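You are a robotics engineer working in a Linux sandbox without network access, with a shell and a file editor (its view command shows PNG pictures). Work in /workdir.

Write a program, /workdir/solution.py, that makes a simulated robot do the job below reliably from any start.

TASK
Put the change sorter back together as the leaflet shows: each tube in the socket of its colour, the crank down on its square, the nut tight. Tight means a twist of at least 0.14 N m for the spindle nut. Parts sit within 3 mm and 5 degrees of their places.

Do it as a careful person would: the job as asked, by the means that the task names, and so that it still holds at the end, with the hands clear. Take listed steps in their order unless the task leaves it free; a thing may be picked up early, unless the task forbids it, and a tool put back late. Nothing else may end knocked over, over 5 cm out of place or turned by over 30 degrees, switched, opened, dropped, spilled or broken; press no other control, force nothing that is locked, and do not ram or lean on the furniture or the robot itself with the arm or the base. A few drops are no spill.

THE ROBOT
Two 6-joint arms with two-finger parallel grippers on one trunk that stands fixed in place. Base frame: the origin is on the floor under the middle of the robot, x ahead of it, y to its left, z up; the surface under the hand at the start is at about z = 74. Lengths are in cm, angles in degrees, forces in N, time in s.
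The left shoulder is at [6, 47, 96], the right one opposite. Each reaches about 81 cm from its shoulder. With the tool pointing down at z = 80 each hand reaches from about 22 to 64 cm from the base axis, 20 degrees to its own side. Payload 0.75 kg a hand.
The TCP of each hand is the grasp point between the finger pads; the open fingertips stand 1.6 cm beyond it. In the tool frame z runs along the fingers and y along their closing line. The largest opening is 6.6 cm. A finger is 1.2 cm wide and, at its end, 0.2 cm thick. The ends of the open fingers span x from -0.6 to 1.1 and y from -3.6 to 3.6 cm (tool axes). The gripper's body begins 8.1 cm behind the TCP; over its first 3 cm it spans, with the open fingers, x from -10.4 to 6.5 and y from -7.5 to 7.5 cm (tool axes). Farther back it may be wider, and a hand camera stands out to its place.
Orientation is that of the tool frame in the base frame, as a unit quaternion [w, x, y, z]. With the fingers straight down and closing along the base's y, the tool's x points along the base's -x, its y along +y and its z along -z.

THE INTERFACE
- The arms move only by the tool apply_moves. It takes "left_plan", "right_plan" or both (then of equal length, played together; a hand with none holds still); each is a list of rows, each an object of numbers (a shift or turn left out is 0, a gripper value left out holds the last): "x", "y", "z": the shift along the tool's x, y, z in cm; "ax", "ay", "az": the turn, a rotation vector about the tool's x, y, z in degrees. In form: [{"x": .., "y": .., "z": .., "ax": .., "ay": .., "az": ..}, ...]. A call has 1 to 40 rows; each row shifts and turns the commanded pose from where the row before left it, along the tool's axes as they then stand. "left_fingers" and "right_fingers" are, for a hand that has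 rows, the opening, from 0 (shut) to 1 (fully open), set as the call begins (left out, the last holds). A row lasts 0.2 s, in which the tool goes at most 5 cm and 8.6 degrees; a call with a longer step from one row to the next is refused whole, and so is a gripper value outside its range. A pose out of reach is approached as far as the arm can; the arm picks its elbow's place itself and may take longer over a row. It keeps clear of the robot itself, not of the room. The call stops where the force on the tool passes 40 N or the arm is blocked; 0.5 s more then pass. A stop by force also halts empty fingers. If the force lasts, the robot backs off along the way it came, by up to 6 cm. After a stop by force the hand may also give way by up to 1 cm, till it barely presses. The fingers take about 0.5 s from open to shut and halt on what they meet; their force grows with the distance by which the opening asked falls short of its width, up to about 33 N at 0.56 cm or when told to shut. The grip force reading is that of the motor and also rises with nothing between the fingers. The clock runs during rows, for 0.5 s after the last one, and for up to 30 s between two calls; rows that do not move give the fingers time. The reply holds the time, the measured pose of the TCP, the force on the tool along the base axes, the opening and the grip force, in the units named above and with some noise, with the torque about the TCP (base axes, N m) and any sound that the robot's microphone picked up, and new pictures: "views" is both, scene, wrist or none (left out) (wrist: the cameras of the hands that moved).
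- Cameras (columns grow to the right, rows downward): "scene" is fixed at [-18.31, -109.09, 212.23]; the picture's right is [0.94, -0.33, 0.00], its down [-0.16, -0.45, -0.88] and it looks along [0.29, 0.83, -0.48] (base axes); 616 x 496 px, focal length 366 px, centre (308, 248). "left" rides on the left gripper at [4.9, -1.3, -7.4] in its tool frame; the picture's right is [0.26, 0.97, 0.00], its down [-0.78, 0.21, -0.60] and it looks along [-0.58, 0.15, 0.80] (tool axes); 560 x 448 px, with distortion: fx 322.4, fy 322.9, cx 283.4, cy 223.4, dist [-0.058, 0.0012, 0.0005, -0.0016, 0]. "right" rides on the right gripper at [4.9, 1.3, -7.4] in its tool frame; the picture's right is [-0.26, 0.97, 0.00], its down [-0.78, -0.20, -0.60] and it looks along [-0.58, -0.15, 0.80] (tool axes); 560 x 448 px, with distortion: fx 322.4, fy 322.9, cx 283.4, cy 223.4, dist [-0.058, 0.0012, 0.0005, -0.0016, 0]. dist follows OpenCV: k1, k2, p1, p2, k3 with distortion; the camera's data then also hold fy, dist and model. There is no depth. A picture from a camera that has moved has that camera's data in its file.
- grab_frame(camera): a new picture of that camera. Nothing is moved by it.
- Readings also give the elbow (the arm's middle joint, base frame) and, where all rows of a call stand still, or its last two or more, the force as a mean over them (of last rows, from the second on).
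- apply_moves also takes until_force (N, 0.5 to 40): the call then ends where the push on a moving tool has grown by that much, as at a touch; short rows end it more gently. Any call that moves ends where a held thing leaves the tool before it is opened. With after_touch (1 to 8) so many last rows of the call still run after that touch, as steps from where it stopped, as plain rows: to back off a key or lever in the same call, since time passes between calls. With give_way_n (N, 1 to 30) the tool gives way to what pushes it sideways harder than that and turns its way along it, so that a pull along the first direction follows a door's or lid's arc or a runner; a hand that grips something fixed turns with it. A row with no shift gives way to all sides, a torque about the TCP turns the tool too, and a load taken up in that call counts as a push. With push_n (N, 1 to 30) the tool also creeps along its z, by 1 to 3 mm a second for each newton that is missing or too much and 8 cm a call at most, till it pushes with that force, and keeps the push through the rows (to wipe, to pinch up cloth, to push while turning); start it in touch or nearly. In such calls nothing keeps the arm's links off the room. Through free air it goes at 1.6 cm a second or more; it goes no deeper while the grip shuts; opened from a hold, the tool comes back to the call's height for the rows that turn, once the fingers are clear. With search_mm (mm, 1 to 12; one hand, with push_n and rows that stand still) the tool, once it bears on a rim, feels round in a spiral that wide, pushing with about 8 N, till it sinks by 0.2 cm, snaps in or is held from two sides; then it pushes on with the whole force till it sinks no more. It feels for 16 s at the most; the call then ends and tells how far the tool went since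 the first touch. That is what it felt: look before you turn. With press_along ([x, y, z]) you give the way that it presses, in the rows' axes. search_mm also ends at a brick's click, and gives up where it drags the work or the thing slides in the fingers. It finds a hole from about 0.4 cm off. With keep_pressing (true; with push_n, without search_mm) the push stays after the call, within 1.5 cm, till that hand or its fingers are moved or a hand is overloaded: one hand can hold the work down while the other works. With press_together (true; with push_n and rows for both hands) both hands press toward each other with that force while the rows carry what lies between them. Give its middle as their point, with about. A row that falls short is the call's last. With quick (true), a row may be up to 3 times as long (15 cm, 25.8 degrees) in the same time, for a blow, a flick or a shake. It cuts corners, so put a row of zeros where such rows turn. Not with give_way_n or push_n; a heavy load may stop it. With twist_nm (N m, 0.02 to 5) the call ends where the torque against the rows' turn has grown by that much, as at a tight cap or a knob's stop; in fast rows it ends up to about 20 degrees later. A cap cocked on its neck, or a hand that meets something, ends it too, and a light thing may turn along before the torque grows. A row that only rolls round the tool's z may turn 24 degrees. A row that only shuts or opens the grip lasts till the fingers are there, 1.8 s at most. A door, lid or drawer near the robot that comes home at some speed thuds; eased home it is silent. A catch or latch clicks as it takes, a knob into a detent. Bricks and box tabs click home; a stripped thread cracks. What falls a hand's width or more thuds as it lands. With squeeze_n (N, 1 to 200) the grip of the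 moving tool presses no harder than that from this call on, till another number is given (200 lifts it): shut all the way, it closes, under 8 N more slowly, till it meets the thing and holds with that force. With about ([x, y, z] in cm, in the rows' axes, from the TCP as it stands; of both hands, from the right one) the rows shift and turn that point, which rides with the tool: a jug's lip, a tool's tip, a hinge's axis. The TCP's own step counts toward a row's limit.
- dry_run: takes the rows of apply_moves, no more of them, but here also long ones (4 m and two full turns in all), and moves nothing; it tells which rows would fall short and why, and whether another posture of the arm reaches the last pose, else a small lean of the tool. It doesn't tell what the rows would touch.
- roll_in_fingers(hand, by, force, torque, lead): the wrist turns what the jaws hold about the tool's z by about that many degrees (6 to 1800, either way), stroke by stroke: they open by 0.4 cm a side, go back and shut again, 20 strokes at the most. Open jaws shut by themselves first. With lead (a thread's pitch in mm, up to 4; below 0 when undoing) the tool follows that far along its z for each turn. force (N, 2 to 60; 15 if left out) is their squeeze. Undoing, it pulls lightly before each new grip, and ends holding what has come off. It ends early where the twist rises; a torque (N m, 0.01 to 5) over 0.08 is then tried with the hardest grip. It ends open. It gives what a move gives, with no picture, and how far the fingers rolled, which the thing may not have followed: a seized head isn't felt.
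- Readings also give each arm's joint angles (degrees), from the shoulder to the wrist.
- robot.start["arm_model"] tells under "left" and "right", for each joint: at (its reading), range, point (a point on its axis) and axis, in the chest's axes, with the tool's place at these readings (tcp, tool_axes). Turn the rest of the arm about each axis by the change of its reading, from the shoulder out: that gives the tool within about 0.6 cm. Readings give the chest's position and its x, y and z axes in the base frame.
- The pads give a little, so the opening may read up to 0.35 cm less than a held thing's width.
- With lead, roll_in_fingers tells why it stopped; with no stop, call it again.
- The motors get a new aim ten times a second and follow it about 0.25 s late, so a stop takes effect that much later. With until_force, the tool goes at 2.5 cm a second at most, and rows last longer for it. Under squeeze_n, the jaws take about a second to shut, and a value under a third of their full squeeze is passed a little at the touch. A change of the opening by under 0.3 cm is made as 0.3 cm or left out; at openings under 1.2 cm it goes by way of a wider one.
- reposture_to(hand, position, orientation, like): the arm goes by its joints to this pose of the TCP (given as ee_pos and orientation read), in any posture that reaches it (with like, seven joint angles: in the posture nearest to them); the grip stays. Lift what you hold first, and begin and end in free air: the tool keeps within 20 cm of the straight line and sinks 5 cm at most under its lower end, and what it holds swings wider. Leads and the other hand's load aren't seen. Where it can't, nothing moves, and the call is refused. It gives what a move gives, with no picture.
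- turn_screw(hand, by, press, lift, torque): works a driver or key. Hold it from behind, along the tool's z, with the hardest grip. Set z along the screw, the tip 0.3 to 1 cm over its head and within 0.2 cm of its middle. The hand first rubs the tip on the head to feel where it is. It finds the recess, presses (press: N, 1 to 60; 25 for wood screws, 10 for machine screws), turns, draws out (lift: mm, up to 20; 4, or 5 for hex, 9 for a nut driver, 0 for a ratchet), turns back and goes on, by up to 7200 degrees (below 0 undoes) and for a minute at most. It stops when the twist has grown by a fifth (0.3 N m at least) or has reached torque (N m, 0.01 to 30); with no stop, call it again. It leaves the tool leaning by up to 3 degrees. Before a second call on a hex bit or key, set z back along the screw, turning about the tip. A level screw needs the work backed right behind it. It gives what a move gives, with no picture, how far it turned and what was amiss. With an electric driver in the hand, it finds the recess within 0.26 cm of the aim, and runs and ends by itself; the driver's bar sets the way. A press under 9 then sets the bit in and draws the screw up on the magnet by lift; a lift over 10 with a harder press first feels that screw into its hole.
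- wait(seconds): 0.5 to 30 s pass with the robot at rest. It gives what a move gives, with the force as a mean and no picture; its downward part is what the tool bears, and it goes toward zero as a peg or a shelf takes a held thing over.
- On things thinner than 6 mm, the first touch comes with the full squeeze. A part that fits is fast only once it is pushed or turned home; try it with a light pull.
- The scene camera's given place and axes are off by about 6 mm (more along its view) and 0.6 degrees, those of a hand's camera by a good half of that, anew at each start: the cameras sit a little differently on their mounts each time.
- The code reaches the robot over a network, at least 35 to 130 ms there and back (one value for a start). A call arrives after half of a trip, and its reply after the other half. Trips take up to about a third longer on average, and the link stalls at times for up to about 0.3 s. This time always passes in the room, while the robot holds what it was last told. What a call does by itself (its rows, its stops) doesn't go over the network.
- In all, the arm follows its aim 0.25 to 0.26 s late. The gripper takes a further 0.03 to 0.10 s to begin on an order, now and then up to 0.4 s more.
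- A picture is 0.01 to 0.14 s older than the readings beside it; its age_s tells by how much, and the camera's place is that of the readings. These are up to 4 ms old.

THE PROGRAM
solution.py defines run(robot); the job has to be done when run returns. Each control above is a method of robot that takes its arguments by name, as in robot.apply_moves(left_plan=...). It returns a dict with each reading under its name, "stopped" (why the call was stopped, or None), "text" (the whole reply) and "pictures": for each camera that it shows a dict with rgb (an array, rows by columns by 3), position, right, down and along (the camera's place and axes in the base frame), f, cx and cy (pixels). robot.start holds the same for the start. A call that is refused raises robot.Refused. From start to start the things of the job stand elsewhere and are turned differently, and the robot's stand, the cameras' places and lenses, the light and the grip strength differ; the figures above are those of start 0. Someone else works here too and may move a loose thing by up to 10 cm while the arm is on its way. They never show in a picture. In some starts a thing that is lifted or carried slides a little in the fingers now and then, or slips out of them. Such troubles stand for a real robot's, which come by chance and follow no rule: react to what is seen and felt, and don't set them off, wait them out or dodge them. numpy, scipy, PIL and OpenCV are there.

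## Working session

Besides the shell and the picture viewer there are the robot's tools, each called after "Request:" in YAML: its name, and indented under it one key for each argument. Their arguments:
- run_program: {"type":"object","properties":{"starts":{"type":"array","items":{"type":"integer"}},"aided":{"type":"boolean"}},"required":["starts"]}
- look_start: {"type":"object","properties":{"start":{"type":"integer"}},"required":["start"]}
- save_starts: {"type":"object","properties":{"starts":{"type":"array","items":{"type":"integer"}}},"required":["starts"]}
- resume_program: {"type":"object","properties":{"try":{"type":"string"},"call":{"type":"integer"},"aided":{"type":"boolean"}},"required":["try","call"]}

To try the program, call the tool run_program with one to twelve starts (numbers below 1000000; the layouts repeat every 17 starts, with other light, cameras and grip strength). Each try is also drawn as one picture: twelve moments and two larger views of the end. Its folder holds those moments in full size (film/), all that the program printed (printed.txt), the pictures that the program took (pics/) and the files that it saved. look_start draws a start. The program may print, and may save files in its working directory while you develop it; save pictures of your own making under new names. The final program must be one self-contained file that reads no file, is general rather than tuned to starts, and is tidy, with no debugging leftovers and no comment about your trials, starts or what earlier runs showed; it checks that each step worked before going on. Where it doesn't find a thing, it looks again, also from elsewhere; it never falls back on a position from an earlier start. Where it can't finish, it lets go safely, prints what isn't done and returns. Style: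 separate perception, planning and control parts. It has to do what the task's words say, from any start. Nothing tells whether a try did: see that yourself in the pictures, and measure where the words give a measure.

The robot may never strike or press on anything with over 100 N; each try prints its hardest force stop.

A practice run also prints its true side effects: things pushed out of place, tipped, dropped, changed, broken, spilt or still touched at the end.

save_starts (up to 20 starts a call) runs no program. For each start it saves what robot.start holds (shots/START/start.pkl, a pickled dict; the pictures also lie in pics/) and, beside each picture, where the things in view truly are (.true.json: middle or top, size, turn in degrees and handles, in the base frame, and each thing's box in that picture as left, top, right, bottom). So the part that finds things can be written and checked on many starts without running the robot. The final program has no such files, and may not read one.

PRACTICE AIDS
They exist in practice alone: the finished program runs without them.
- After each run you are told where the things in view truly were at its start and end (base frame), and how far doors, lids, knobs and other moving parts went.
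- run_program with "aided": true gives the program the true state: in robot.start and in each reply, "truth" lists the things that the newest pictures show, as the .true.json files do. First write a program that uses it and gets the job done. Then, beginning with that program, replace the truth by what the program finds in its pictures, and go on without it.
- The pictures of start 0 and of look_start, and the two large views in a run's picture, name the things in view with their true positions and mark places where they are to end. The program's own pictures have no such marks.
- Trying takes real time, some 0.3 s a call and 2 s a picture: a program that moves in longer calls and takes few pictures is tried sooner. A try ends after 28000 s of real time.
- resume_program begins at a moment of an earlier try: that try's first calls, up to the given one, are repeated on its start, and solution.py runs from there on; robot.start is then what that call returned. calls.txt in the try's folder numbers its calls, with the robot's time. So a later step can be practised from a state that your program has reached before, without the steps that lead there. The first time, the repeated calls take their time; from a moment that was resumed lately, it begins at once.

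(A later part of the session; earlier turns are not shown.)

```bash
cd /workdir; cat src/a_geometry.py src/b_parts.py
```

```text
"""Puts the change sorter together: tubes, shield, rail, bowl, disc, crank, nut.

Lengths are in cm and angles in degrees. A pose is a 4 x 4 matrix; a twist is a
shift followed by a rotation vector in radians.
"""
from collections import namedtuple
from itertools import permutations, product

import cv2
import numpy as np
from scipy.spatial.transform import Rotation


# =============================================================================
# Geometry
# =============================================================================

def turn(axis, degrees):
    """Pose, or array of poses, turned about a coordinate axis."""
    angle = np.radians(degrees)
    i, j = {'x': (1, 2), 'y': (2, 0), 'z': (0, 1)}[axis]
    pose = np.tile(np.eye(4), np.shape(angle) + (1, 1))
    pose[..., i, i] = pose[..., j, j] = np.cos(angle)
    pose[..., j, i] = np.sin(angle)
    pose[..., i, j] = -np.sin(angle)
    return pose


def shift(x=0.0, y=0.0, z=0.0):
    """Pose, or array of poses, shifted along the coordinate axes."""
    offset = np.stack(np.broadcast_arrays(x, y, z), -1)
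    pose = np.tile(np.eye(4), offset.shape[:-1] + (1, 1))
    pose[..., :3, 3] = offset
    return pose


DOWN = turn('y', 180)


def inverse(pose):
    return np.linalg.inv(pose)


def transform(pose, points):
    """Points (n x 3) carried by a pose, or by each of an array of poses."""
    return points @ np.swapaxes(pose[..., :3, :3], -1, -2) + pose[..., None, :3, 3]


def about(point, pose):
    """A turn, or array of turns, about this point in place of the origin."""
    return shift(*point) @ pose @ shift(*np.negative(point))


def twist_pose(twist):
    pose = shift(*twist[:3])
    pose[:3, :3] = cv2.Rodrigues(np.array(twist[3:], float))[0]
    return pose


def pose_twist(pose):
    return np.r_[pose[:3, 3], Rotation.from_matrix(pose[:3, :3]).as_rotvec()]


def adjoint(pose):
    """Matrix that takes a twist from the axes of a pose to those of its parent."""
    rotation = pose[:3, :3]
    matrix = np.zeros((6, 6))
    matrix[:3, :3] = matrix[3:, 3:] = rotation
    matrix[:3, 3:] = np.cross(pose[:3, 3], rotation.T).T
    return matrix


def gap(first, second):
    """Distance and angle between two poses."""
    twist = pose_twist(inverse(first) @ second)
    return np.linalg.norm(twist[:3]), np.degrees(np.linalg.norm(twist[3:]))


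def yaw_of(pose):
    return np.degrees(np.arctan2(pose[1, 0], pose[0, 0]))


def lean_of(pose):
    """Angle between the z axis of a pose and the vertical."""
    return np.degrees(np.arccos(np.clip(pose[..., 2, 2], -1, 1)))


def wrap(degrees, period=360):
    return (degrees + period / 2) % period - period / 2


def unit(vectors):
    return vectors / np.maximum(np.linalg.norm(vectors, axis=-1, keepdims=True), 1e-9)


Box = namedtuple('Box', 'x y z colour bevel', defaults=[0.03])
Ring = namedtuple('Ring', 'centre inner outer z colour bevel', defaults=[0.03])
Hole = namedtuple('Hole', 'centre radius z')
Outline = namedtuple('Outline', 'points tangents outward rim colours probes')


class Shape:
    """A rigid body made of boxes and upright rings, sampled along its edges."""

    def __init__(self, step, *pieces):
        self.step = step
        self.edges, self.walls, self.boxes, self.rings = [], [], [], []
        for piece in pieces:
            {Box: self._add_box, Ring: self._add_ring, Hole: self._add_hole}[type(piece)](*piece)
        self.edges = np.vstack(self.edges)
        self.walls = np.vstack(self.walls or [np.zeros((0, 5))])
        self.boxes = np.reshape(self.boxes, (-1, 8))
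        self.rings = np.reshape(self.rings, (-1, 7))
        points = self.edges[:, :3]
        self.low, self.high = points.min(0), points.max(0)
        self.centre, self.radius = (self.low + self.high) / 2, np.linalg.norm(self.high - self.low) / 2
        self.samples = points[np.unique(np.round(points / 1.3), axis=0, return_index=True)[1]]

    def _stations(self, low, high):
        count = max(1, round((high - low) / self.step))
        return low + (np.arange(count) + 0.5) / count * (high - low)

    def _add_edge(self, points, tangent, first_normal, second_normal, bevel, colour):
        vectors = np.broadcast_arrays(points, tangent, first_normal, second_normal)
        self.edges.append(np.hstack([*vectors, np.tile([bevel, colour], (len(points), 1))]))

    def _add_box(self, x, y, z, colour, bevel):
        limits, axes = np.sort([x, y, z], axis=1).astype(float), np.eye(3)
        self.boxes.append([*limits[:, 0], *limits[:, 1], bevel, colour])
        for along, i, j in product(range(3), (0, 1), (0, 1)):
            u, v = (along + 1) % 3, (along + 2) % 3
            low, high = limits[along]
            if high - low >= 0.35:
                points = (self._stations(low + bevel, high - bevel)[:, None] * axes[along]
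                          + limits[u, i] * axes[u] + limits[v, j] * axes[v])
                self._add_edge(points, axes[along], (2 * i - 1) * axes[u], (2 * j - 1) * axes[v],
                               bevel, colour)

    def _add_circle(self, centre, radius, z, up, outward, bevel, colour):
        count = max(14, round(2 * np.pi * radius / self.step))
        radial = turn('z', np.arange(count) * 360 / count)[:, :3, 0]
        self._add_edge(np.r_[centre, z] + radius * radial, np.cross([0, 0, 1], radial),
                       [0, 0, up], outward * radial, bevel, colour)

    def _add_ring(self, centre, inner, outer, z, colour, bevel):
        self.rings.append([*centre, *z, inner, outer, bevel])
        for level, up in zip(z, (-1, 1)):
            self._add_circle(centre, outer, level, up, 1, bevel, colour)
            if inner > 0:
                self._add_circle(centre, inner, level, up, -1, 0, ANY)
        levels = self._stations(z[0] + bevel, z[1] - bevel)
        self.walls.append([[*centre, level, outer, colour] for level in levels])

    def _add_hole(self, centre, radius, z):
        self._add_circle(centre, radius, z, 1, -1, 0, ANY)

    def outline(self, eye):
        """Edge points that face the eye; rim marks those on a silhouette."""
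        points, tangents, first, second, bevel, colours = np.split(self.edges, [3, 6, 9, 12, 13], 1)
        sight = unit(eye - points)
        faces = np.stack([(first * sight).sum(1) > 0, (second * sight).sum(1) > 0])
        rim, facing = faces[0] != faces[1], faces.any(0)
        middle = unit(first + second)
        outward = unit(np.cross(tangents, sight))
        outward *= np.sign((outward * middle).sum(1, keepdims=True))
        points = points + bevel * (np.where(rim[:, None], outward, middle) - first - second)
        probes = points + (0.04 + 0.3 * bevel) * middle
        groups = [[column[facing] for column in (points, tangents, outward, rim, colours[:, 0], probes)]]

        offset = eye[:2] - self.walls[:, :2]
        ratio = self.walls[:, 3] / np.maximum(np.linalg.norm(offset, axis=1), 1e-6)
        walls, offset, ratio = self.walls[ratio < 0.83], offset[ratio < 0.83], ratio[ratio < 0.83]
        for side in (-1, 1):
            angle = np.arctan2(offset[:, 1], offset[:, 0]) + side * np.arccos(ratio)
            outward = np.c_[np.cos(angle), np.sin(angle), 0 * angle]
            points = walls[:, :3] + walls[:, 3:4] * outward
            groups.append([points, np.tile([0, 0, 1.0], (len(walls), 1)), outward,
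                           np.ones(len(walls), bool), walls[:, 4], points + 0.04 * outward])
        return Outline(*map(np.concatenate, zip(*groups)))

    def hides(self, points, eye):
        """Which of the points this body hides from the eye."""
        ray = eye - points
        ray[np.abs(ray) < 1e-9] = 1e-9
        hidden = np.zeros(len(points), bool)
        for box in self.boxes[self.boxes[:, 7] != GLASS]:
            inset = 0.3 * box[6]
            low, high = (box[:3] + inset - points) / ray, (box[3:6] - inset - points) / ray
            hidden |= (np.maximum(np.minimum(low, high).max(1), 0)
                       < np.minimum(np.maximum(low, high).min(1), 1))
        a = (ray[:, :2] ** 2).sum(1)
        for x, y, bottom, top, inner, outer, bevel in self.rings:
            offset = points[:, :2] - [x, y]
            b, c = (offset * ray[:, :2]).sum(1), (offset ** 2).sum(1)
            root = np.sqrt(np.maximum(b * b - a * (c - outer ** 2), 0))
            low = (bottom + 0.3 * bevel - points[:, 2]) / ray[:, 2]
            high = (top - 0.3 * bevel - points[:, 2]) / ray[:, 2]
            enter = np.maximum(np.maximum(np.minimum(low, high), (-b - root) / a), 0)
            leave = np.minimum(np.minimum(np.maximum(low, high), (-b + root) / a), 1)
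            widest = np.maximum(a * enter ** 2 + 2 * b * enter, a * leave ** 2 + 2 * b * leave) + c
            hidden |= (enter < leave) & (widest > inner ** 2)
        return hidden

    def resting(self, angles):
        """Poses of the body, over the origin of a floor, rolled about x by each of the angles."""
        poses = about((0, 0, self.centre[2]), turn('x', np.array(angles, float)))
        return shift(z=-transform(poses, self.edges[:, :3])[..., 2].min(-1)) @ poses

    def distance(self, points):
        """Signed distance from each point to the body."""
        def outside(excess):
            return np.linalg.norm(np.maximum(excess, 0), axis=1) + np.minimum(excess.max(1), 0)

        nearest = np.full(len(points), np.inf)
        for box in self.boxes:
            nearest = np.minimum(nearest, outside(np.maximum(box[:3] - points, points - box[3:6])))
        for x, y, bottom, top, inner, outer, _ in self.rings:
            radial = np.hypot(points[:, 0] - x, points[:, 1] - y)
            excess = np.c_[np.maximum(radial - outer, inner - radial if inner else -outer),
                           np.maximum(bottom - points[:, 2], points[:, 2] - top)]
            nearest = np.minimum(nearest, outside(excess))
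        return nearest


# =============================================================================
# Models of the parts
# =============================================================================
# Each part's frame has its origin on the underside and z up. On the base, x runs
# along the row of sockets and -y is the front.

ANY, GLASS, TEAL, GREEN, RED, BLUE, ORANGE, YELLOW, CREAM, BLACK, BRASS, WOOD, STEEL = range(13)

FEET, PLATE_TOP, POST_TOP, TOWER_TOP, LUG_TOP = 0.22, 1.97, 9.74, 11.75, 12.44
SOCKET_Y, SOCKET_TOP, SLOT_Y = -5.31, 3.0, -7.905
SPINDLE, SPINDLE_TOP = (0, 1.73), 19.0
PIN_X, PIN_TOP = 8.41, 11.0
TUBE_HEIGHT, TUBE_RINGS = 7.48, (2.4, 4.4, 6.4)
STAND_FLOOR, STRIP_LEVEL = 0.4, 7.0
BOWL_FLOOR, HUB_TOP, SQUARE_TOP = 0.43, 4.57, 5.37
KNOB_X, CRANK_PLAY = 5.64, 9.0
# Colour, place of the socket along the row, and radius of each tube.
TUBES = {'quarter tube': (ORANGE, 5.60, 1.455), 'dime tube': (GREEN, -5.60, 1.135),
         'nickel tube': (BLUE, 1.71, 1.30), 'penny tube': (RED, -2.00, 1.19)}
ROUND = 15          # the step of the turns that are tried for a round part
FALLEN = 55         # the lean beyond which a part does not settle on its foot

# pose: the tool in the part's frame; width: of the part between the pads;
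# opening: of the fingers on the way in; cost: how much it is to be avoided.
Grasp = namedtuple('Grasp', 'pose width opening cost')
# Pairs of points, facing along the normals, at the first of which a channel of the picture reads higher.
Marks = namedtuple('Marks', 'channel higher lower normals')
TINT, SATURATION, BRIGHTNESS = range(3)
# For a part that has fallen over. grasps: more of them; sides: the turns about x at which it can lie;
# tilts: those from which it settles on its foot.
Righting = namedtuple('Righting', 'grasps sides tilts', defaults=[(), (), (0, 20, -20, 35, -35, 50, -50)])
# symmetry: the turn about z that leaves the part the same; key: a colour to seek it by, and
# where on the part, give or take, its middle lies; patch: how much of it shows, in square cm;
# swivel: how far it may turn about z as the fingers shut on it; marks: what tells its ends apart.
Part = namedtuple('Part', 'shape symmetry key patch grasps swivel marks righting',
                  defaults=[(), 0, (), Righting()])


def pinches(point, heading, width, opening, depth, cost=0.0, steepest=50):
    """Grasps that close across the heading and lean along it, with the point on the pads."""
    grasps = []
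    for way, lean in product((0, 180), range(-steepest, steepest + 1, 5)):
        if abs(lean) > 20 or lean % 10 == 0:
            pose = (shift(*point) @ turn('z', heading + way) @ turn('y', -lean) @ DOWN
                    @ shift(-0.2 * depth, 0, -depth))
            grasps.append(Grasp(pose, width, opening, cost + (lean / 30) ** 2 + 0.3 * (lean < 0)))
    return grasps


def fan(frame, leans, width, opening, depth):
    """Grasps that close along the y of a frame, at its origin, and lean from its z."""
    return [Grasp(frame @ turn('y', lean) @ turn('z', way) @ DOWN @ shift(-0.2 * depth, 0, -depth), width, opening, 2)
            for lean, way in product(leans, (0, 180))]


def base_part():
    pieces = [Box((-9.5, 9.5), (-9.0, 9.0), (FEET, PLATE_TOP), TEAL, 0.49),
              Box((-3.38, 3.38), (-2.6, 8.42), (1.37, TOWER_TOP), TEAL, 0.4),
              Ring(SPINDLE, 0, 0.39, (TOWER_TOP - 0.3, 18.87), STEEL, 0.25)]
    for colour, x, radius in TUBES.values():
        pieces.append(Ring((x, SOCKET_Y), radius + 0.07, radius + 0.36, (PLATE_TOP, SOCKET_TOP), colour, 0))
    for side in (-1, 1):
        post = (1.67, POST_TOP)
        pieces += [Box((side * 0.91, side * 1.5), (7.24, 8.32), (TOWER_TOP - 0.3, LUG_TOP), TEAL, 0.08),
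                   Box((side * 7.73, side * 8.27), (-7.66, -4.21), post, TEAL),
                   Box((side * 7.73, side * 8.27), (-8.79, -8.15), post, TEAL),
                   Box((side * 8.27, side * 9.11), (-8.79, -4.21), post, TEAL),
                   Ring((side * PIN_X, SOCKET_Y + 0.02), 0, 0.305, (POST_TOP - 0.2, 10.87), STEEL, 0.2)]
    return Part(Shape(0.45, *pieces), 360, (TEAL, (0, 0.5, 4.5), 3.5), 380)


def tube_part(colour, radius):
    shape = Shape(0.25, Ring((0, 0), 0, radius, (0, TUBE_HEIGHT), colour, 0.04),
                  Hole((0, 0), radius - 0.2, TUBE_HEIGHT))
    grasps = pinches((0, 0, TUBE_HEIGHT - 0.7), 0, 2 * radius, 2 * radius + 2.2, 0.8, steepest=70)
    radial, up = turn('z', np.arange(0, 360, 20))[:, :3, 0], np.array([0, 0, 1])
    marks = [Marks(SATURATION, radius * radial + (TUBE_HEIGHT - level) * up, radius * radial + level * up, radial)
             for level in TUBE_RINGS]
    marks.append(Marks(BRIGHTNESS, (radius - 0.1) * radial + TUBE_HEIGHT * up, 0.3 * radial + TUBE_HEIGHT * up, up))
    spares = [grasp for level in (1.0, 3.0, 5.0, 6.5) for grasp in
              fan(shift(z=level) @ turn('z', 90), range(30, 181, 15), 2 * radius, 2 * radius + 1.8, 0.8)]
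    return Part(shape, ROUND, (colour, (0, 0, TUBE_HEIGHT / 2), 0.8), 14, grasps, 0, marks,
                Righting(spares, (90, -90), (0,)))


def stand_part():
    blocks = [Box((x * 4.71, x * 6.27), (y * 0.275, y * 1.03), (0.25, 2.15), WOOD)
              for x, y in product((-1, 1), repeat=2)]
    plate = Box((-7.5, 7.5), (-2.97, 2.97), (0, 0.35), WOOD)
    return Part(Shape(0.3, plate, *blocks), 180, (WOOD, (0, 0, 0.5), 1.5), 70)


def shield_part():
    shape = Shape(0.25, Box((-8.2, 8.2), (-0.19, 0.19), (6.42, 7.61), BLACK),
                  Box((-8.2, 8.2), (-0.19, 0.19), (0, 6.42), GLASS, 0))
    grasps = [grasp for x in (0, -2, 2, -4, 4, -5.5, 5.5)
              for grasp in pinches((x, 0, STRIP_LEVEL), 0, 0.4, 3.2, 0.5, (x / 4) ** 2, 70)]
    rim = np.array([(x, 0, 0) for x in range(-7, 8)] + [(x, 0, z) for x in (-8.2, 8.2) for z in range(1, 6)])
    outward = np.where(rim[:, 2:] > 0, np.sign(rim) * [0.7, 0, 0], [0, 0, -0.7])
    marks = [Marks(TINT, rim - outward, rim + outward, np.array([0, side, 0])) for side in (-1, 1)]
    spares = [grasp for x in (0, -2.5, 2.5, -5, 5, -7, 7)
              for grasp in pinches((x, 0, STRIP_LEVEL), 0, 0.4, 2.4, 0.9, 2 + (x / 4) ** 2, 50)]
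    return Part(shape, 180, (BLACK, (0, 0, STRIP_LEVEL), 1.5), 14, grasps, 0, marks, Righting(spares))


def rail_part():
    holes = [Hole((x, 0.83), radius - 0.205, 0.47) for _, x, radius in TUBES.values()]
    holes += [Hole((side * PIN_X, 0.83), 0.37, 0.47) for side in (-1, 1)]
    shape = Shape(0.3, Box((-9.1, 9.1), (-2.57, 2.57), (0, 0.47), STEEL),
                  Box((-9.1, 9.1), (-2.57, -2.21), (0.45, 1.6), YELLOW),
                  Box((-9.1, 9.1), (2.29, 2.57), (0.37, 1.29), STEEL), *holes)
    grasps = [grasp for x in (0, -2.5, 2.5, -5, 5)
              for grasp in pinches((x, -2.39, 1.2), 0, 0.36, 2.2, 1.1, (x / 4) ** 2)]
    spares = [grasp for side, height in ((-1, 1.6), (1, 1.29)) for grasp in
              fan(shift(0, 2.4 * side, height / 2) @ turn('x', -90 * side), range(-45, 46, 15), height, height + 2, 0.6)]
    return Part(shape, 360, (YELLOW, (0, -2.39, 1.2), 1.5), 14, grasps, righting=Righting(spares, (90, -90)))


def bowl_part():
    spout = [Box((-1.53, 1.53), (-7.44, -7.16), (0, 1.34), RED),
             Box((-1.43, 1.43), (-7.34, -5.0), (0, 0.3), RED, 0)]
    spout += [Box((side * 1.26, side * 1.53), (-7.44, -5.0), (0, 1.34), RED) for side in (-1, 1)]
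    shape = Shape(0.3, Ring((0, 0), 4.915, 5.25, (0, 3.8), CREAM, 0.04),
                  Ring((0, 0), 0.476, 5.0, (0, BOWL_FLOOR), CREAM, 0),
                  Box((-0.79, 0.79), (5.0, 6.6), (0, 0.45), CREAM), *spout)
    grasps = [grasp for angle in range(0, 360, 15)
              for grasp in pinches(turn('z', angle)[:3, :3] @ [5.08, 0, 2.8], angle + 90, 0.34, 2.6, 0.6)]
    lip = np.array([(x, -7.3, 1.34) for x in (-1.4, -0.5, 0.5, 1.4)])
    marks = [Marks(SATURATION, lip, lip * [0, 0.5, 0.3], np.array([0, 0, 1]))]
    spares = fan(shift(0, -6.7, 0.7) @ turn('z', -90), range(90, 181, 10), 3.06, 5.0, 0.6)
    return Part(shape, 360, (CREAM, (0, 0, 2.2), 1.2), 95, grasps, 3, marks, Righting(spares, (180,)))


def disc_part():
    shape = Shape(0.22, Ring((0, 0), 0, 4.6, (0, 0.41), BLACK),
                  Ring((0, 0), 0, 1.52, (0.2, HUB_TOP), BLACK),
                  Box((-0.9, 0.9), (-0.9, 0.9), (HUB_TOP - 0.2, SQUARE_TOP), STEEL),
                  Hole((0, 0), 0.47, SQUARE_TOP))
    grasps = [grasp for heading in range(0, 90, ROUND)
              for grasp in pinches((0, 0, 3.6), heading, 3.05, 5.2, 0.6, steepest=60)]
    spares = [grasp for heading in range(0, 90, ROUND) for grasp in
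              fan(turn('z', heading) @ shift(0, 4.0, 0.2) @ turn('x', -90), range(-40, 41, 20), 0.41, 2.6, 0.5)]
    return Part(shape, 90, (BLACK, (0, 0, 0.8), 1.2), 60, grasps, 3, righting=Righting(spares))


def crank_part():
    frame = [box for side in (-1, 1)
             for box in (Box((side * 0.99, side * 1.6), (-1.6, 1.6), (0, 0.78), STEEL),
                         Box((-0.99, 0.99), (side * 0.99, side * 1.6), (0, 0.78), STEEL))]
    shape = Shape(0.2, Box((1.6, 6.42), (-0.59, 0.59), (0, 0.75), STEEL),
                  Ring((KNOB_X, 0), 0, 0.69, (0.75, 3.12), RED, 0.08),
                  Ring((-3.1, 0), 0, 1.57, (0, 0.79), STEEL), *frame)
    spares = fan(shift(KNOB_X, 0, 2.1) @ turn('z', 90), range(-130, 131, 10), 1.38, 3.2, 1.0)
    for side in (-1, 1):
        spares += fan(shift(0, 1.1 * side, 0.39) @ turn('x', -90 * side), range(-50, 51, 10), 0.78, 2.8, 0.9)
    return Part(shape, 360, (RED, (KNOB_X, 0, 2.0), 0.4), 3, pinches((0, 0, 0.5), 0, 3.2, 5.0, 1.25),
                righting=Righting(spares, (111, -111)))


def nut_part():
    shape = Shape(0.14, Ring((0, 0), 0.45, 1.4, (0.1, 1.3), BRASS))
    grasps = pinches((0, 0, 1.0), 0, 2.8, 4.6, 1.1, steepest=70)
    spares = fan(shift(z=0.7) @ turn('z', 90), range(50, 181, 10), 2.8, 4.6, 1.1)
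    return Part(shape, ROUND, (BRASS, (0, 0, 0.9), 0.4), 7, grasps, righting=Righting(spares, (90, -90, 180)))


# Those that a picture shows most surely come first.
PARTS = {'base': base_part(), 'bowl': bowl_part(), 'disc': disc_part(), 'rail': rail_part(),
         **{name: tube_part(colour, radius) for name, (colour, _, radius) in TUBES.items()},
         'stand': stand_part(), 'shield': shield_part(), 'nut': nut_part(), 'crank': crank_part()}
KNOB_GRASPS = [grasp for heading in range(0, 180, ROUND)
               for grasp in pinches((KNOB_X, 0, 2.4), heading, 1.38, 3.4, 1.1, steepest=60)]

# Where a part may catch on its way down. height: above its place; corners: where on its underside;
# tilt: how far its near side is dipped to find the way in; swing: how far it is turned to and fro.
Ledge = namedtuple('Ledge', 'height corners tilt swing', defaults=[[(0, 0)], 0, 0])
# host: what takes the part; pose: its place in the host's frame; turns: the turn about z between
# equal places; slide: the last stretch, which it may go by itself; thread: how far down it is screwed from there;
# stance: how the part is tilted in that place; awkwardness: what each of the equal places costs later on.
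Seat = namedtuple('Seat', 'host pose turns ledges slide thread stance awkwardness', defaults=[(), 0, 0, np.eye(4), 0])
DISC_LEVEL = TOWER_TOP + BOWL_FLOOR
THREAD_TOP, THREAD_LENGTH, THREAD_PITCH = 18.57, 0.76, 0.125
SQUARE, SHIELD_ENDS = list(product((-1, 1), repeat=2)), [(-8.2, 0), (8.2, 0)]
STAND_SEAT = Seat('stand', shift(z=STAND_FLOOR), 180, [Ledge(1.75, SHIELD_ENDS, 5)])
# In the leaflet's order.
SEATS = {
    **{name: Seat('base', shift(x, SOCKET_Y, PLATE_TOP), ROUND, [Ledge(SOCKET_TOP - PLATE_TOP, SQUARE, 6)])
       for name, (_, x, _) in TUBES.items()},
    'shield': Seat('base', shift(0, SLOT_Y, PLATE_TOP), 180, [Ledge(POST_TOP - PLATE_TOP, SHIELD_ENDS, 5)], 1.0),
    'rail': Seat('base', shift(0, SOCKET_Y - 0.81, POST_TOP), 360,
                 [Ledge(PIN_TOP - POST_TOP, [(-PIN_X, 0.83), (PIN_X, 0.83)])]),
    'bowl': Seat('base', shift(*SPINDLE, TOWER_TOP), 360,
                 [Ledge(SPINDLE_TOP - TOWER_TOP), Ledge(THREAD_TOP - TOWER_TOP),
                  Ledge(LUG_TOP - TOWER_TOP, [(0, 6)], swing=2)]),
    'disc': Seat('base', shift(*SPINDLE, DISC_LEVEL), ROUND, [Ledge(SPINDLE_TOP - DISC_LEVEL)]),
    'crank': Seat('disc', shift(z=HUB_TOP), 90, [Ledge(SQUARE_TOP - HUB_TOP, SQUARE, -5)]),
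    'nut': Seat('base', shift(*SPINDLE, THREAD_TOP), 5, [Ledge(SPINDLE_TOP - THREAD_TOP)], thread=THREAD_LENGTH),
}
```

```bash
cd /workdir; cat src/c_robot.py src/d_perception.py
```

```text
# =============================================================================
# Model of the robot
# =============================================================================

HANDS = ('left', 'right')
OTHER_HAND = {'left': 'right', 'right': 'left'}
SIDE = {'left': 1, 'right': -1}
SHOULDER = {'left': np.array([6, 47, 96.0]), 'right': np.array([6, -47, 96.0])}
ELBOW_OFFSET, LINK_LENGTH, HAND_LENGTH = 5.955, 30.0, 19.975
UPPER_ARM, KINK = np.hypot(ELBOW_OFFSET, LINK_LENGTH), np.arctan2(ELBOW_OFFSET, LINK_LENGTH)
JOINT_AXES = 'zyyzyz'
LINKS = [shift(), shift(ELBOW_OFFSET, 0, LINK_LENGTH), shift(z=LINK_LENGTH),
         shift(), shift(), shift(z=HAND_LENGTH)]
# The working range keeps away from the joint stops and the singular postures.
JOINT_LOW = np.array([-110, -70, 25, -120, 8, -170.0])
JOINT_HIGH = np.array([110, 70, 150, 120, 123, 170.0])
# Torque, in N cm, that bends each joint by a degree.
JOINT_STIFFNESS = np.array([140, 140, 140, 35, 35, 35])
FULL_OPENING = 6.6
CAMERA_MOUNT = {'left': twist_pose([4.8351, -1.3047, -7.3153, -0.5433, -0.4182, 1.2638]),
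                'right': twist_pose([4.8365, 1.3097, -7.4198, -0.4483, -0.5821, 1.7600])}

# Sections of a finger: z, then the spans in x and, from the pad outward, in y.
FINGER_SECTIONS = np.array([[1.62, -0.26, 0.74, 0.00, 0.15], [-3.5, -2.10, 1.80, 0.50, 2.47],
                            [-4.4, -2.50, 2.60, 0.55, 2.55], [-5.1, -2.70, 2.65, 0.55, 2.55],
                            [-7.3, -2.00, 1.90, 0.55, 2.55]])
# Balls that cover the gripper's body and the wrist: x, y, z, radius.
BODY_BALLS = np.array(
    [(x, y, -8.6, 1.8) for x in (-1.1, 1.5) for y in np.linspace(-6.4, 6.4, 7)]
    + [(x, y, z, 1.7) for x, z in ((5.4, -8.0), (4.0, -9.5)) for y in (-1.4, 1.4)]
    + [(x, y, -11.7, 2.7) for x in (-9.7, -7.2, -4.7) for y in (-1.0, 1.0)]
    + [(-0.7, 0, -12.0, 3.6), (0, 0, -16.0, 4.0), (0, 0, -20.0, 4.2)])
# The plate that both arms stand on.
PLINTH = Shape(9, Box((-30, 18.5), (-70, 70), (70, 82.5), BLACK))


def joint_margin(joints):
    """Degrees left to the nearest end of the working range."""
    return np.minimum(joints - JOINT_LOW, JOINT_HIGH - joints).min(-1)


def spare_reach(joints):
    """How much farther from the shoulder the wrist can go."""
    def reach(elbow):
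        return (UPPER_ARM + LINK_LENGTH) * np.cos((np.radians(elbow) - KINK) / 2)

    return reach(JOINT_LOW[2]) - reach(joints[..., 2])


def joint_loads(joints):
    """Lever of the arm's weight at each joint, as a share of its greatest."""
    q = np.radians(np.moveaxis(joints, -1, 0))
    upper, fore = np.sin(q[1] + 0.2), np.sin(q[1] + q[2])
    reach = np.cos(q[1] + q[2]) * np.cos(q[3]) * np.sin(q[4]) + fore * np.cos(q[4])
    roll = -fore * np.sin(q[3]) * np.sin(q[4])
    pitch = fore * np.cos(q[3]) * np.cos(q[4]) + np.cos(q[1] + q[2]) * np.sin(q[4])
    return np.stack([0 * fore, 0.55 * upper + 0.38 * fore + 0.07 * reach,
                     0.85 * fore + 0.15 * reach, roll, pitch, 0 * fore], -1)


def finger_corners(opening, levels):
    """Corners of both fingers' sections at these levels, as finger x level x corner x 3."""
    z, *spans = FINGER_SECTIONS[::-1].T
    x_low, x_high, y_low, y_high = (np.interp(levels, z, span) for span in spans)
    corners = np.array([[x, y + opening / 2, levels]
                        for x in (x_low, (x_low + x_high) / 2, x_high) for y in (y_low, y_high)])
    corners = corners.transpose(2, 0, 1)
    return np.stack([corners, corners * [1, -1, 1]])


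def hand_balls(opening, coarse=False):
    """Balls, in the tool's axes, that cover the whole hand."""
    if coarse:
        return np.vstack([np.c_[finger_corners(opening, np.array([0.8, -2, -5])).mean(2).reshape(-1, 3), [0.9, 1.8, 2.5] * 2],
                          BODY_BALLS])
    tips = finger_corners(opening, np.r_[1.62:-3:-0.65, -3.5:-7.5:-0.9]).reshape(-1, 3)
    return np.vstack([np.c_[tips, np.interp(-tips[:, 2], [-1.6, 1, 5], [0, 0.05, 0.4])], BODY_BALLS])


def joint_twists(frames):
    """Twist of the tool, in base axes, for one degree of each joint."""
    axes = [frame[:3, 'xyz'.index(axis)] for frame, axis in zip(frames, JOINT_AXES)]
    points = [frame[:3, 3] for frame in frames]
    return np.radians(np.c_[np.cross(points, axes), axes].T)


class Linkage:
    """Relates an arm's joint readings to the poses of its links."""

    def __init__(self, hand):
        self.hand = hand
        # By joint: a fixed offset, a give in proportion to its load, and a passing flex.
        self.errors = np.zeros((3, 6))

    def _error(self, joints):
        offsets, give, flex = self.errors
        return offsets + give * joint_loads(joints) + flex

    def chain(self, joints):
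        """Frames of the six joints, and the tool's pose."""
        frames, pose = [], shift(*SHOULDER[self.hand])
        for axis, angle, link in zip(JOINT_AXES, np.moveaxis(joints + self._error(joints), -1, 0), LINKS):
            frames.append(pose @ turn(axis, angle))
            pose = frames[-1] @ link
        return frames, pose

    def tool(self, joints):
        return self.chain(joints)[1]

    def solve(self, pose, least_elbow=0):
        """Joint angles that come nearest to a pose, or to each of an array of poses."""
        wrist = pose[..., :3, 3] - HAND_LENGTH * pose[..., :3, 2] - SHOULDER[self.hand]
        cosine = ((wrist ** 2).sum(-1) - UPPER_ARM ** 2 - LINK_LENGTH ** 2) / (2 * UPPER_ARM * LINK_LENGTH)
        bend = np.maximum(np.arccos(np.clip(cosine, -1, 1)), np.radians(least_elbow) - KINK)
        waist = np.degrees(np.arctan2(wrist[..., 1], wrist[..., 0]))
        shoulder = np.degrees(np.arctan2(np.hypot(wrist[..., 0], wrist[..., 1]), wrist[..., 2]) - KINK
                              - np.arctan2(LINK_LENGTH * np.sin(bend), UPPER_ARM + LINK_LENGTH * np.cos(bend)))
        elbow = np.degrees(bend + KINK)
        rest = turn('y', -shoulder - elbow) @ turn('z', -waist) @ pose
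        angles = np.stack([waist, shoulder, elbow, np.degrees(np.arctan2(rest[..., 1, 2], rest[..., 0, 2])),
                           lean_of(rest), np.degrees(np.arctan2(rest[..., 2, 1], -rest[..., 2, 0]))], -1)
        return angles - self._error(angles - self.errors[0])

    def stretch(self, joints):
        """The way of the joints, as a unit vector, that takes the wrist straight away from the shoulder."""
        frames = self.chain(joints)[0]
        outward = unit(frames[3][:3, 3] - SHOULDER[self.hand])
        return unit(np.linalg.lstsq(joint_twists(frames), np.r_[outward, 0, 0, 0], rcond=None)[0])

    def balls(self, joints, carried):
        """Centres and radii of balls on the arm's links and of those that the tool carries."""
        frames, tool = self.chain(joints)
        shoulder, elbow, wrist = (frames[i][..., None, :3, 3] for i in (1, 2, 3))
        share = np.linspace(0, 1, 7)[:-1, None]
        centres = [transform(tool, carried[:, :3]), elbow + share * (wrist - elbow),
                   shoulder + share[3:] * (elbow - shoulder)]
        return np.concatenate(centres, -2), np.r_[carried[:, 3], np.full(9, 4.0)]

    def bend(self, joints, point):
        """Degrees by which each joint has to be led ahead to press down with 1 N at a point."""
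        twists = np.degrees(joint_twists(self.chain(joints)[0]))
        return -(twists[2] + np.cross(twists[3:].T, point)[:, 2]) / JOINT_STIFFNESS

    def line(self, start, goal, step, angle_step):
        """Joint angles in a straight line to the goal, so close that the tool moves a step at most."""
        tools = self.tool(np.linspace(start, goal, 9))
        moves = [gap(a, b) for a, b in zip(tools, tools[1:])]
        count = int(8 * (np.max(moves, 0) / [step, angle_step]).max()) + 1
        return np.linspace(start, goal, count + 1)[1:]


def read_joints(hand, reply):
    """Joint angles that best fit all of a reply's rounded readings."""
    waist, shoulder, _, elbow, roll, pitch, spin = reply[hand + '_joint angles']
    sign = -SIDE[hand]
    joints = np.array([sign * waist, shoulder, elbow, sign * roll, pitch, sign * spin])
    frames, tool = Linkage(hand).chain(joints)
    twists = joint_twists(frames)
    rows, misses = [np.eye(6) / 0.04], [np.zeros(6)]
    for key, point, used, spread in (('_ee_pos', tool[:3, 3], 6, 0.01),
                                     ('_elbow', frames[2][:3, 3], 2, 0.04)):
        motion = twists[:3] + np.cross(twists[3:].T, point).T
        rows.append(motion * (np.arange(6) < used) / spread)
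        misses.append((reply[hand + key] - point) / spread)
    return joints + np.linalg.lstsq(np.vstack(rows), np.concatenate(misses), rcond=None)[0]



# =============================================================================
# Perception: pictures, and outlines fitted to them
# =============================================================================

# Spans of hue (degrees), saturation and brightness, against the table as grey of brightness 1.
COLOUR_SPANS = {TEAL: ((120, 185), (0.08, 0.5), (0.12, 1.2)),
                GREEN: ((100, 145), (0.13, 1.0), (0.12, 1.4)),
                RED: ((-12, 12), (0.25, 1.0), (0.15, 2.2)),
                BLUE: ((206, 258), (0.2, 1.0), (0.1, 1.6)),
                ORANGE: ((14, 28), (0.38, 1.0), (0.18, 2.2)),
                YELLOW: ((43, 58), (0.28, 1.0), (0.45, 2.4)),
                CREAM: ((32, 60), (0.09, 0.32), (0.45, 1.9)),
                BLACK: ((-60, 300), (0.0, 0.3), (0.0, 0.58)),
                BRASS: ((34, 60), (0.34, 1.0), (0.3, 2.4)),
                WOOD: ((26, 35), (0.27, 0.62), (0.5, 1.8))}

# The visible points of an outline: in the body's axes, and in the picture with their normals.
Trace = namedtuple('Trace', 'points pixels normals weights colours shown')
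# pose: the body in the camera's frame; information and gradient: what the picture tells about
# a twist of it; shown: the share of the outline in view; edges, colours: the shares that match.
Sighting = namedtuple('Sighting', 'pose information gradient shown edges colours')


class Lens:
    """Projection of a hand camera."""

    def __init__(self, data):
        self.focal = np.array([data['f'], data.get('fy', data['f'])])
        self.centre = np.array([data['cx'], data['cy']])
        self.distortion = np.array(data.get('dist', np.zeros(5)), float)
        self.size = np.array(data['rgb'].shape[1::-1])

    def project(self, points):
        x, y = np.moveaxis(points[..., :2] / np.maximum(points[..., 2:], 0.3), -1, 0)
        k1, k2, p1, p2, k3 = self.distortion
        r = np.minimum(x * x + y * y, 2.5)
        gain = 1 + r * (k1 + r * (k2 + r * k3))
        bent = np.stack([x * gain + 2 * p1 * x * y + p2 * (r + 2 * x * x),
                         y * gain + 2 * p2 * x * y + p1 * (r + 2 * y * y)], -1)
        return bent * self.focal + self.centre

    def rays(self, pixels):
        if not len(pixels):
            return np.zeros((0, 3))
        matrix = np.r_[np.c_[np.diag(self.focal), self.centre], [[0, 0, 1]]]
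        flat = cv2.undistortPoints(np.reshape(pixels, (-1, 1, 2)).astype(float), matrix, self.distortion)
        return np.c_[flat[:, 0], np.ones(len(flat))]

    def sees(self, points, cover, border=4):
        """Which of the points, in the camera's axes, are in the picture and before its cover."""
        pixels = self.project(points)
        inside = (points[..., 2] > 2) & ((pixels > border) & (pixels < self.size - 1 - border)).all(-1)
        columns, rows = np.moveaxis(np.where(inside[..., None], pixels, 0).astype(int), -1, 0)
        return inside & (points[..., 2] < cover[rows, columns])

    def cover(self, hands, margin, balls=()):
        """Depth of the robot at each pixel, from its hands (pose, opening) and balls (centre, radius)."""
        patches = []
        for tool, opening in hands:
            for finger in transform(tool, finger_corners(opening, np.linspace(1.62, -7.3, 15))):
                patches += list(np.concatenate([finger[1:], finger[:-1]], 1))
        circle = turn('z', np.arange(0, 360, 30))[:, :2, 0]
        for centre, radius in balls:
            across = unit(np.cross(centre, [0, 1, 0]))
            patches.append(centre + radius * circle @ [across, np.cross(unit(centre), across)])
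        patches = [points for points in patches if unit(points)[:, 2].max() > 0.55]
        depth = np.full(self.size[::-1], np.inf, np.float32)
        for points in sorted(patches, key=lambda points: -points[:, 2].mean()):
            cv2.fillConvexPoly(depth, cv2.convexHull(self.project(points).astype(np.int32)),
                               points[:, 2].mean())
        return cv2.erode(depth, np.ones((2 * margin + 1,) * 2, np.uint8))


def sample(image, pixels):
    return cv2.remap(image, pixels.astype(np.float32), None, cv2.INTER_LINEAR,
                     borderMode=cv2.BORDER_REPLICATE)


def slopes(image):
    return [cv2.Sobel(image, cv2.CV_32F, *order, scale=1 / 8) for order in ((1, 0), (0, 1))]


def edge_worth(slope, level):
    """How surely, from 0 to 1, a slope of colour at this brightness is an edge."""
    contrast = (slope / (0.02 + 0.05 * level)) ** 2
    return contrast / (contrast + 2)


class Picture:
    """A hand camera's picture, scaled to the table's colour."""

    def __init__(self, hand, lens, rgb, white, cover):
        self.hand, self.lens, self.cover = hand, lens, cover
        self.image = cv2.GaussianBlur(rgb / white, (0, 0), 0.6).astype(np.float32)
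        across, down = slopes(self.image)
        xx, xy, yy = (cv2.transform(a * b, np.ones((1, 3))) for a, b in
                      ((across, across), (across, down), (down, down)))
        worth = edge_worth(np.sqrt(xx + yy), cv2.cvtColor(self.image, cv2.COLOR_RGB2GRAY)) / (xx + yy + 1e-9)
        # Twice an edge's direction, as a vector, so that crossing edges cancel out.
        self.edge_field = cv2.GaussianBlur(cv2.merge([(xx - yy) * worth, 2 * xy * worth]), (0, 0), 1.5)
        self.hsv = cv2.cvtColor(cv2.GaussianBlur(self.image, (0, 0), 0.7), cv2.COLOR_RGB2HSV)
        self.hsv[..., 0] = (self.hsv[..., 0] + 60) % 360 - 60
        self._masks, self._borders = {}, {}

    def mask(self, colour):
        if colour not in self._masks:
            low, high = np.array(COLOUR_SPANS[colour], float).T
            self._masks[colour] = (cv2.inRange(self.hsv, low, high) > 0).astype(np.float32)
        return self._masks[colour]

    def border_field(self, colour):
        """Vectors that point out of the patches of a colour, about 1 long at their borders."""
        if colour not in self._borders:
            self._borders[colour] = -6.0 * cv2.merge(slopes(cv2.GaussianBlur(self.mask(colour), (0, 0), 2.5)))
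        return self._borders[colour]

    def blobs(self, colour, within=1):
        """Middles and areas of the patches of a colour, largest first."""
        mask = (self.mask(colour) * np.isinf(self.cover) * within).astype(np.uint8)
        mask = cv2.morphologyEx(mask, cv2.MORPH_CLOSE, np.ones((3, 3), np.uint8))
        _, _, stats, middles = cv2.connectedComponentsWithStats(mask)
        order = [i for i in 1 + np.argsort(-stats[1:, 4]) if stats[i, 4] >= 25]
        return middles[order], stats[order, 4]


def trace(shape, pose, picture, others=()):
    """The outline of a body at a pose in the camera's frame, less what the other bodies hide."""
    lens, eye = picture.lens, inverse(pose)[:3, 3]
    outline = shape.outline(eye)
    seen = np.flatnonzero(~shape.hides(outline.probes, eye))
    whole = len(seen)
    seen = seen[lens.sees(transform(pose, outline.points[seen]), picture.cover)]
    for other, other_pose in others:
        local = transform(inverse(other_pose) @ pose, np.vstack([outline.probes[seen], eye]))
        seen = seen[~other.hides(local[:-1], local[-1])]
    points, tangents, outward, rim, colours, _ = (column[seen] for column in outline)
    placed = transform(pose, points)
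    pixels = lens.project(placed)
    along, out = (100 * (lens.project(transform(pose, points + 0.01 * way)) - pixels)
                  for way in (tangents, outward))
    normals = unit(along) @ [[0, 1], [-1, 0]]
    normals *= np.where((out * normals).sum(1, keepdims=True) < 0, -1, 1)
    kept = np.linalg.norm(along, axis=1) * placed[:, 2] > 0.25 * lens.focal[0]
    weights = np.where(rim, 1.0, 0.4) * np.where(colours == GLASS, 0.3, 1.0)
    columns = points, pixels, normals, weights, np.where(rim, colours, ANY)
    return Trace(*(column[kept] for column in columns), len(seen) / max(whole, 1))


def pixel_slopes(lens, pose, points):
    """How the pixels of a body's points move with a twist of its pose (n x 2 x 6)."""
    placed = transform(pose, points)
    pixels = lens.project(placed)
    shifts = np.stack([1e3 * (lens.project(placed + 1e-3 * axis) - pixels) for axis in pose[:3, :3].T], -1)
    return np.concatenate([shifts, np.cross(points[:, None], shifts)], -1)


def seek_outline(shape, pose, spread, picture, others, random):
    """The pose, within its covariance, whose outline lies best on the picture; and its score."""
    found = trace(shape, pose, picture, others)
    if len(found.points) < 8:
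        return pose, -np.inf
    points, pixels, normals, weights, colours = (column[::len(found.points) // 110 + 1] for column in found[:5])
    motion = pixel_slopes(picture.lens, pose, points)
    doubled = np.c_[normals[:, 0] ** 2 - normals[:, 1] ** 2, 2 * normals.prod(1)]
    root = np.linalg.cholesky(spread)
    best, width = np.zeros(6), 1.3 * np.eye(6)
    for count in (900, 300, 200, 200):
        draws = np.vstack([best, best + random.standard_normal((count, 6)) @ width.T])
        moved = pixels + (draws @ (motion @ root).reshape(-1, 6).T).reshape(len(draws), -1, 2)
        match = np.einsum('kni,ni->kn', sample(picture.edge_field, moved), doubled)
        for colour in set(colours) & set(COLOUR_SPANS):
            chosen = colours == colour
            match[:, chosen] += np.einsum('kni,ni->kn', sample(picture.border_field(colour), moved[:, chosen]),
                                          normals[chosen])
        scores = match @ weights / weights.sum() - 0.004 * (draws ** 2).sum(1)
        order = np.argsort(-scores)
        best, leaders = draws[order[0]], draws[order[:24]]
        width = np.linalg.cholesky(0.6 * np.cov(leaders.T) + 0.05 * width @ width.T)
    return pose @ twist_pose(root @ best), scores.max() * found.shown ** 0.5


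def edge_candidates(picture, found, reach):
    """Offsets and worths of the edges that cross each point's normal."""
    steps = np.arange(-reach - 1, reach + 1.01, 0.5)
    lines = found.pixels[:, None] + steps[:, None] * found.normals[:, None]
    sideways = (found.normals @ [[0, 1], [-1, 0]])[:, None]
    profile = sum(sample(picture.image, lines + aside * sideways) for aside in (-1.2, 0, 1.2)) / 3
    slope = np.linalg.norm(profile[:, 2:] - profile[:, :-2], axis=2)
    before, here, after = slope[:, :-2], slope[:, 1:-1], slope[:, 2:]
    fine = np.clip(0.25 * (before - after) / np.minimum(before - 2 * here + after, -1e-9), -0.3, 0.3)
    peaks = (here >= before) & (here > after)
    return steps[2:-2] + fine, peaks * edge_worth(here, profile[:, 2:-2].mean(2))


def fit_outline(shape, pose, expected, spread, picture, others, reaches=(6, 3)):
    """Draws a pose onto the picture's edges, held to the expected one by its covariance."""
    prior = np.linalg.inv(spread)
    for reach in reaches:
        found = trace(shape, pose, picture, others)
        if len(found.points) < 8:
            return None
        offsets, worths = edge_candidates(picture, found, reach)
        motion = np.einsum('ni,nij->nj', found.normals, pixel_slopes(picture.lens, pose, found.points))
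        strain, step = pose_twist(inverse(expected) @ pose), np.zeros(6)
        rows = np.arange(len(motion))
        for scale in np.repeat(np.maximum(reach * np.array([0.5, 0.35, 0.25, 0.2]), 0.6), 2):
            misses = offsets - (motion @ step)[:, None]
            chosen = (worths / (1 + (misses / scale) ** 2)).argmax(1)
            miss, worth = misses[rows, chosen], found.weights * worths[rows, chosen]
            weighted = motion.T * worth / (1 + (miss / scale) ** 2) ** 2 / max(1, scale ** 2)
            information = weighted @ motion
            step += np.linalg.solve(information + prior, weighted @ miss - prior @ (strain + step))
        pose = pose @ twist_pose(step)
    inside = found.pixels + ((motion @ step - 2.0)[:, None] * found.normals)
    matches = [sample(picture.mask(colour), inside[None, found.colours == colour])[0]
               for colour in set(found.colours) & set(COLOUR_SPANS)]
    return Sighting(pose, information, prior @ (strain + step), found.shown,
                    (worth / (1 + miss ** 2)).sum() / found.weights.sum(),
                    np.concatenate(matches).mean() if matches else 0.6)


class Fingers:
    """The edges by which a hand's own camera sees its fingers."""

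    # Two ends, measured from the pad, the span between them that is used, and the way out.
    EDGES = [((0.735, 0.146, 1.626), (1.769, 2.475, -3.5), (0.03, 0.65, 16), (1, 1, 0)),
             ((0.735, 0, 1.626), (-0.259, 0, 1.597), (0.2, 0.8, 6), (0, -1, 0.2)),
             ((-0.259, 0, 1.597), (-2.448, 0.609, -4.5), (0.04, 0.8, 16), (0, -1, 0))]

    def __init__(self, opening):
        self.rows = []
        for (first, last, span, outward), side in product(self.EDGES, ([1, 1, 1], [1, -1, 1])):
            way = np.subtract(last, first)
            self.rows += [np.array([np.add(first, [0, opening / 2, 0]) + share * way, unit(way), outward]) * side
                          for share in np.linspace(*span)]

    def outline(self, eye):
        points, tangents, outward = np.swapaxes(self.rows, 0, 1)
        return Outline(points, tangents, outward, np.ones(len(points), bool), np.full(len(points), BLACK), points)

    def hides(self, points, eye):
        return np.zeros(len(points), bool)
```

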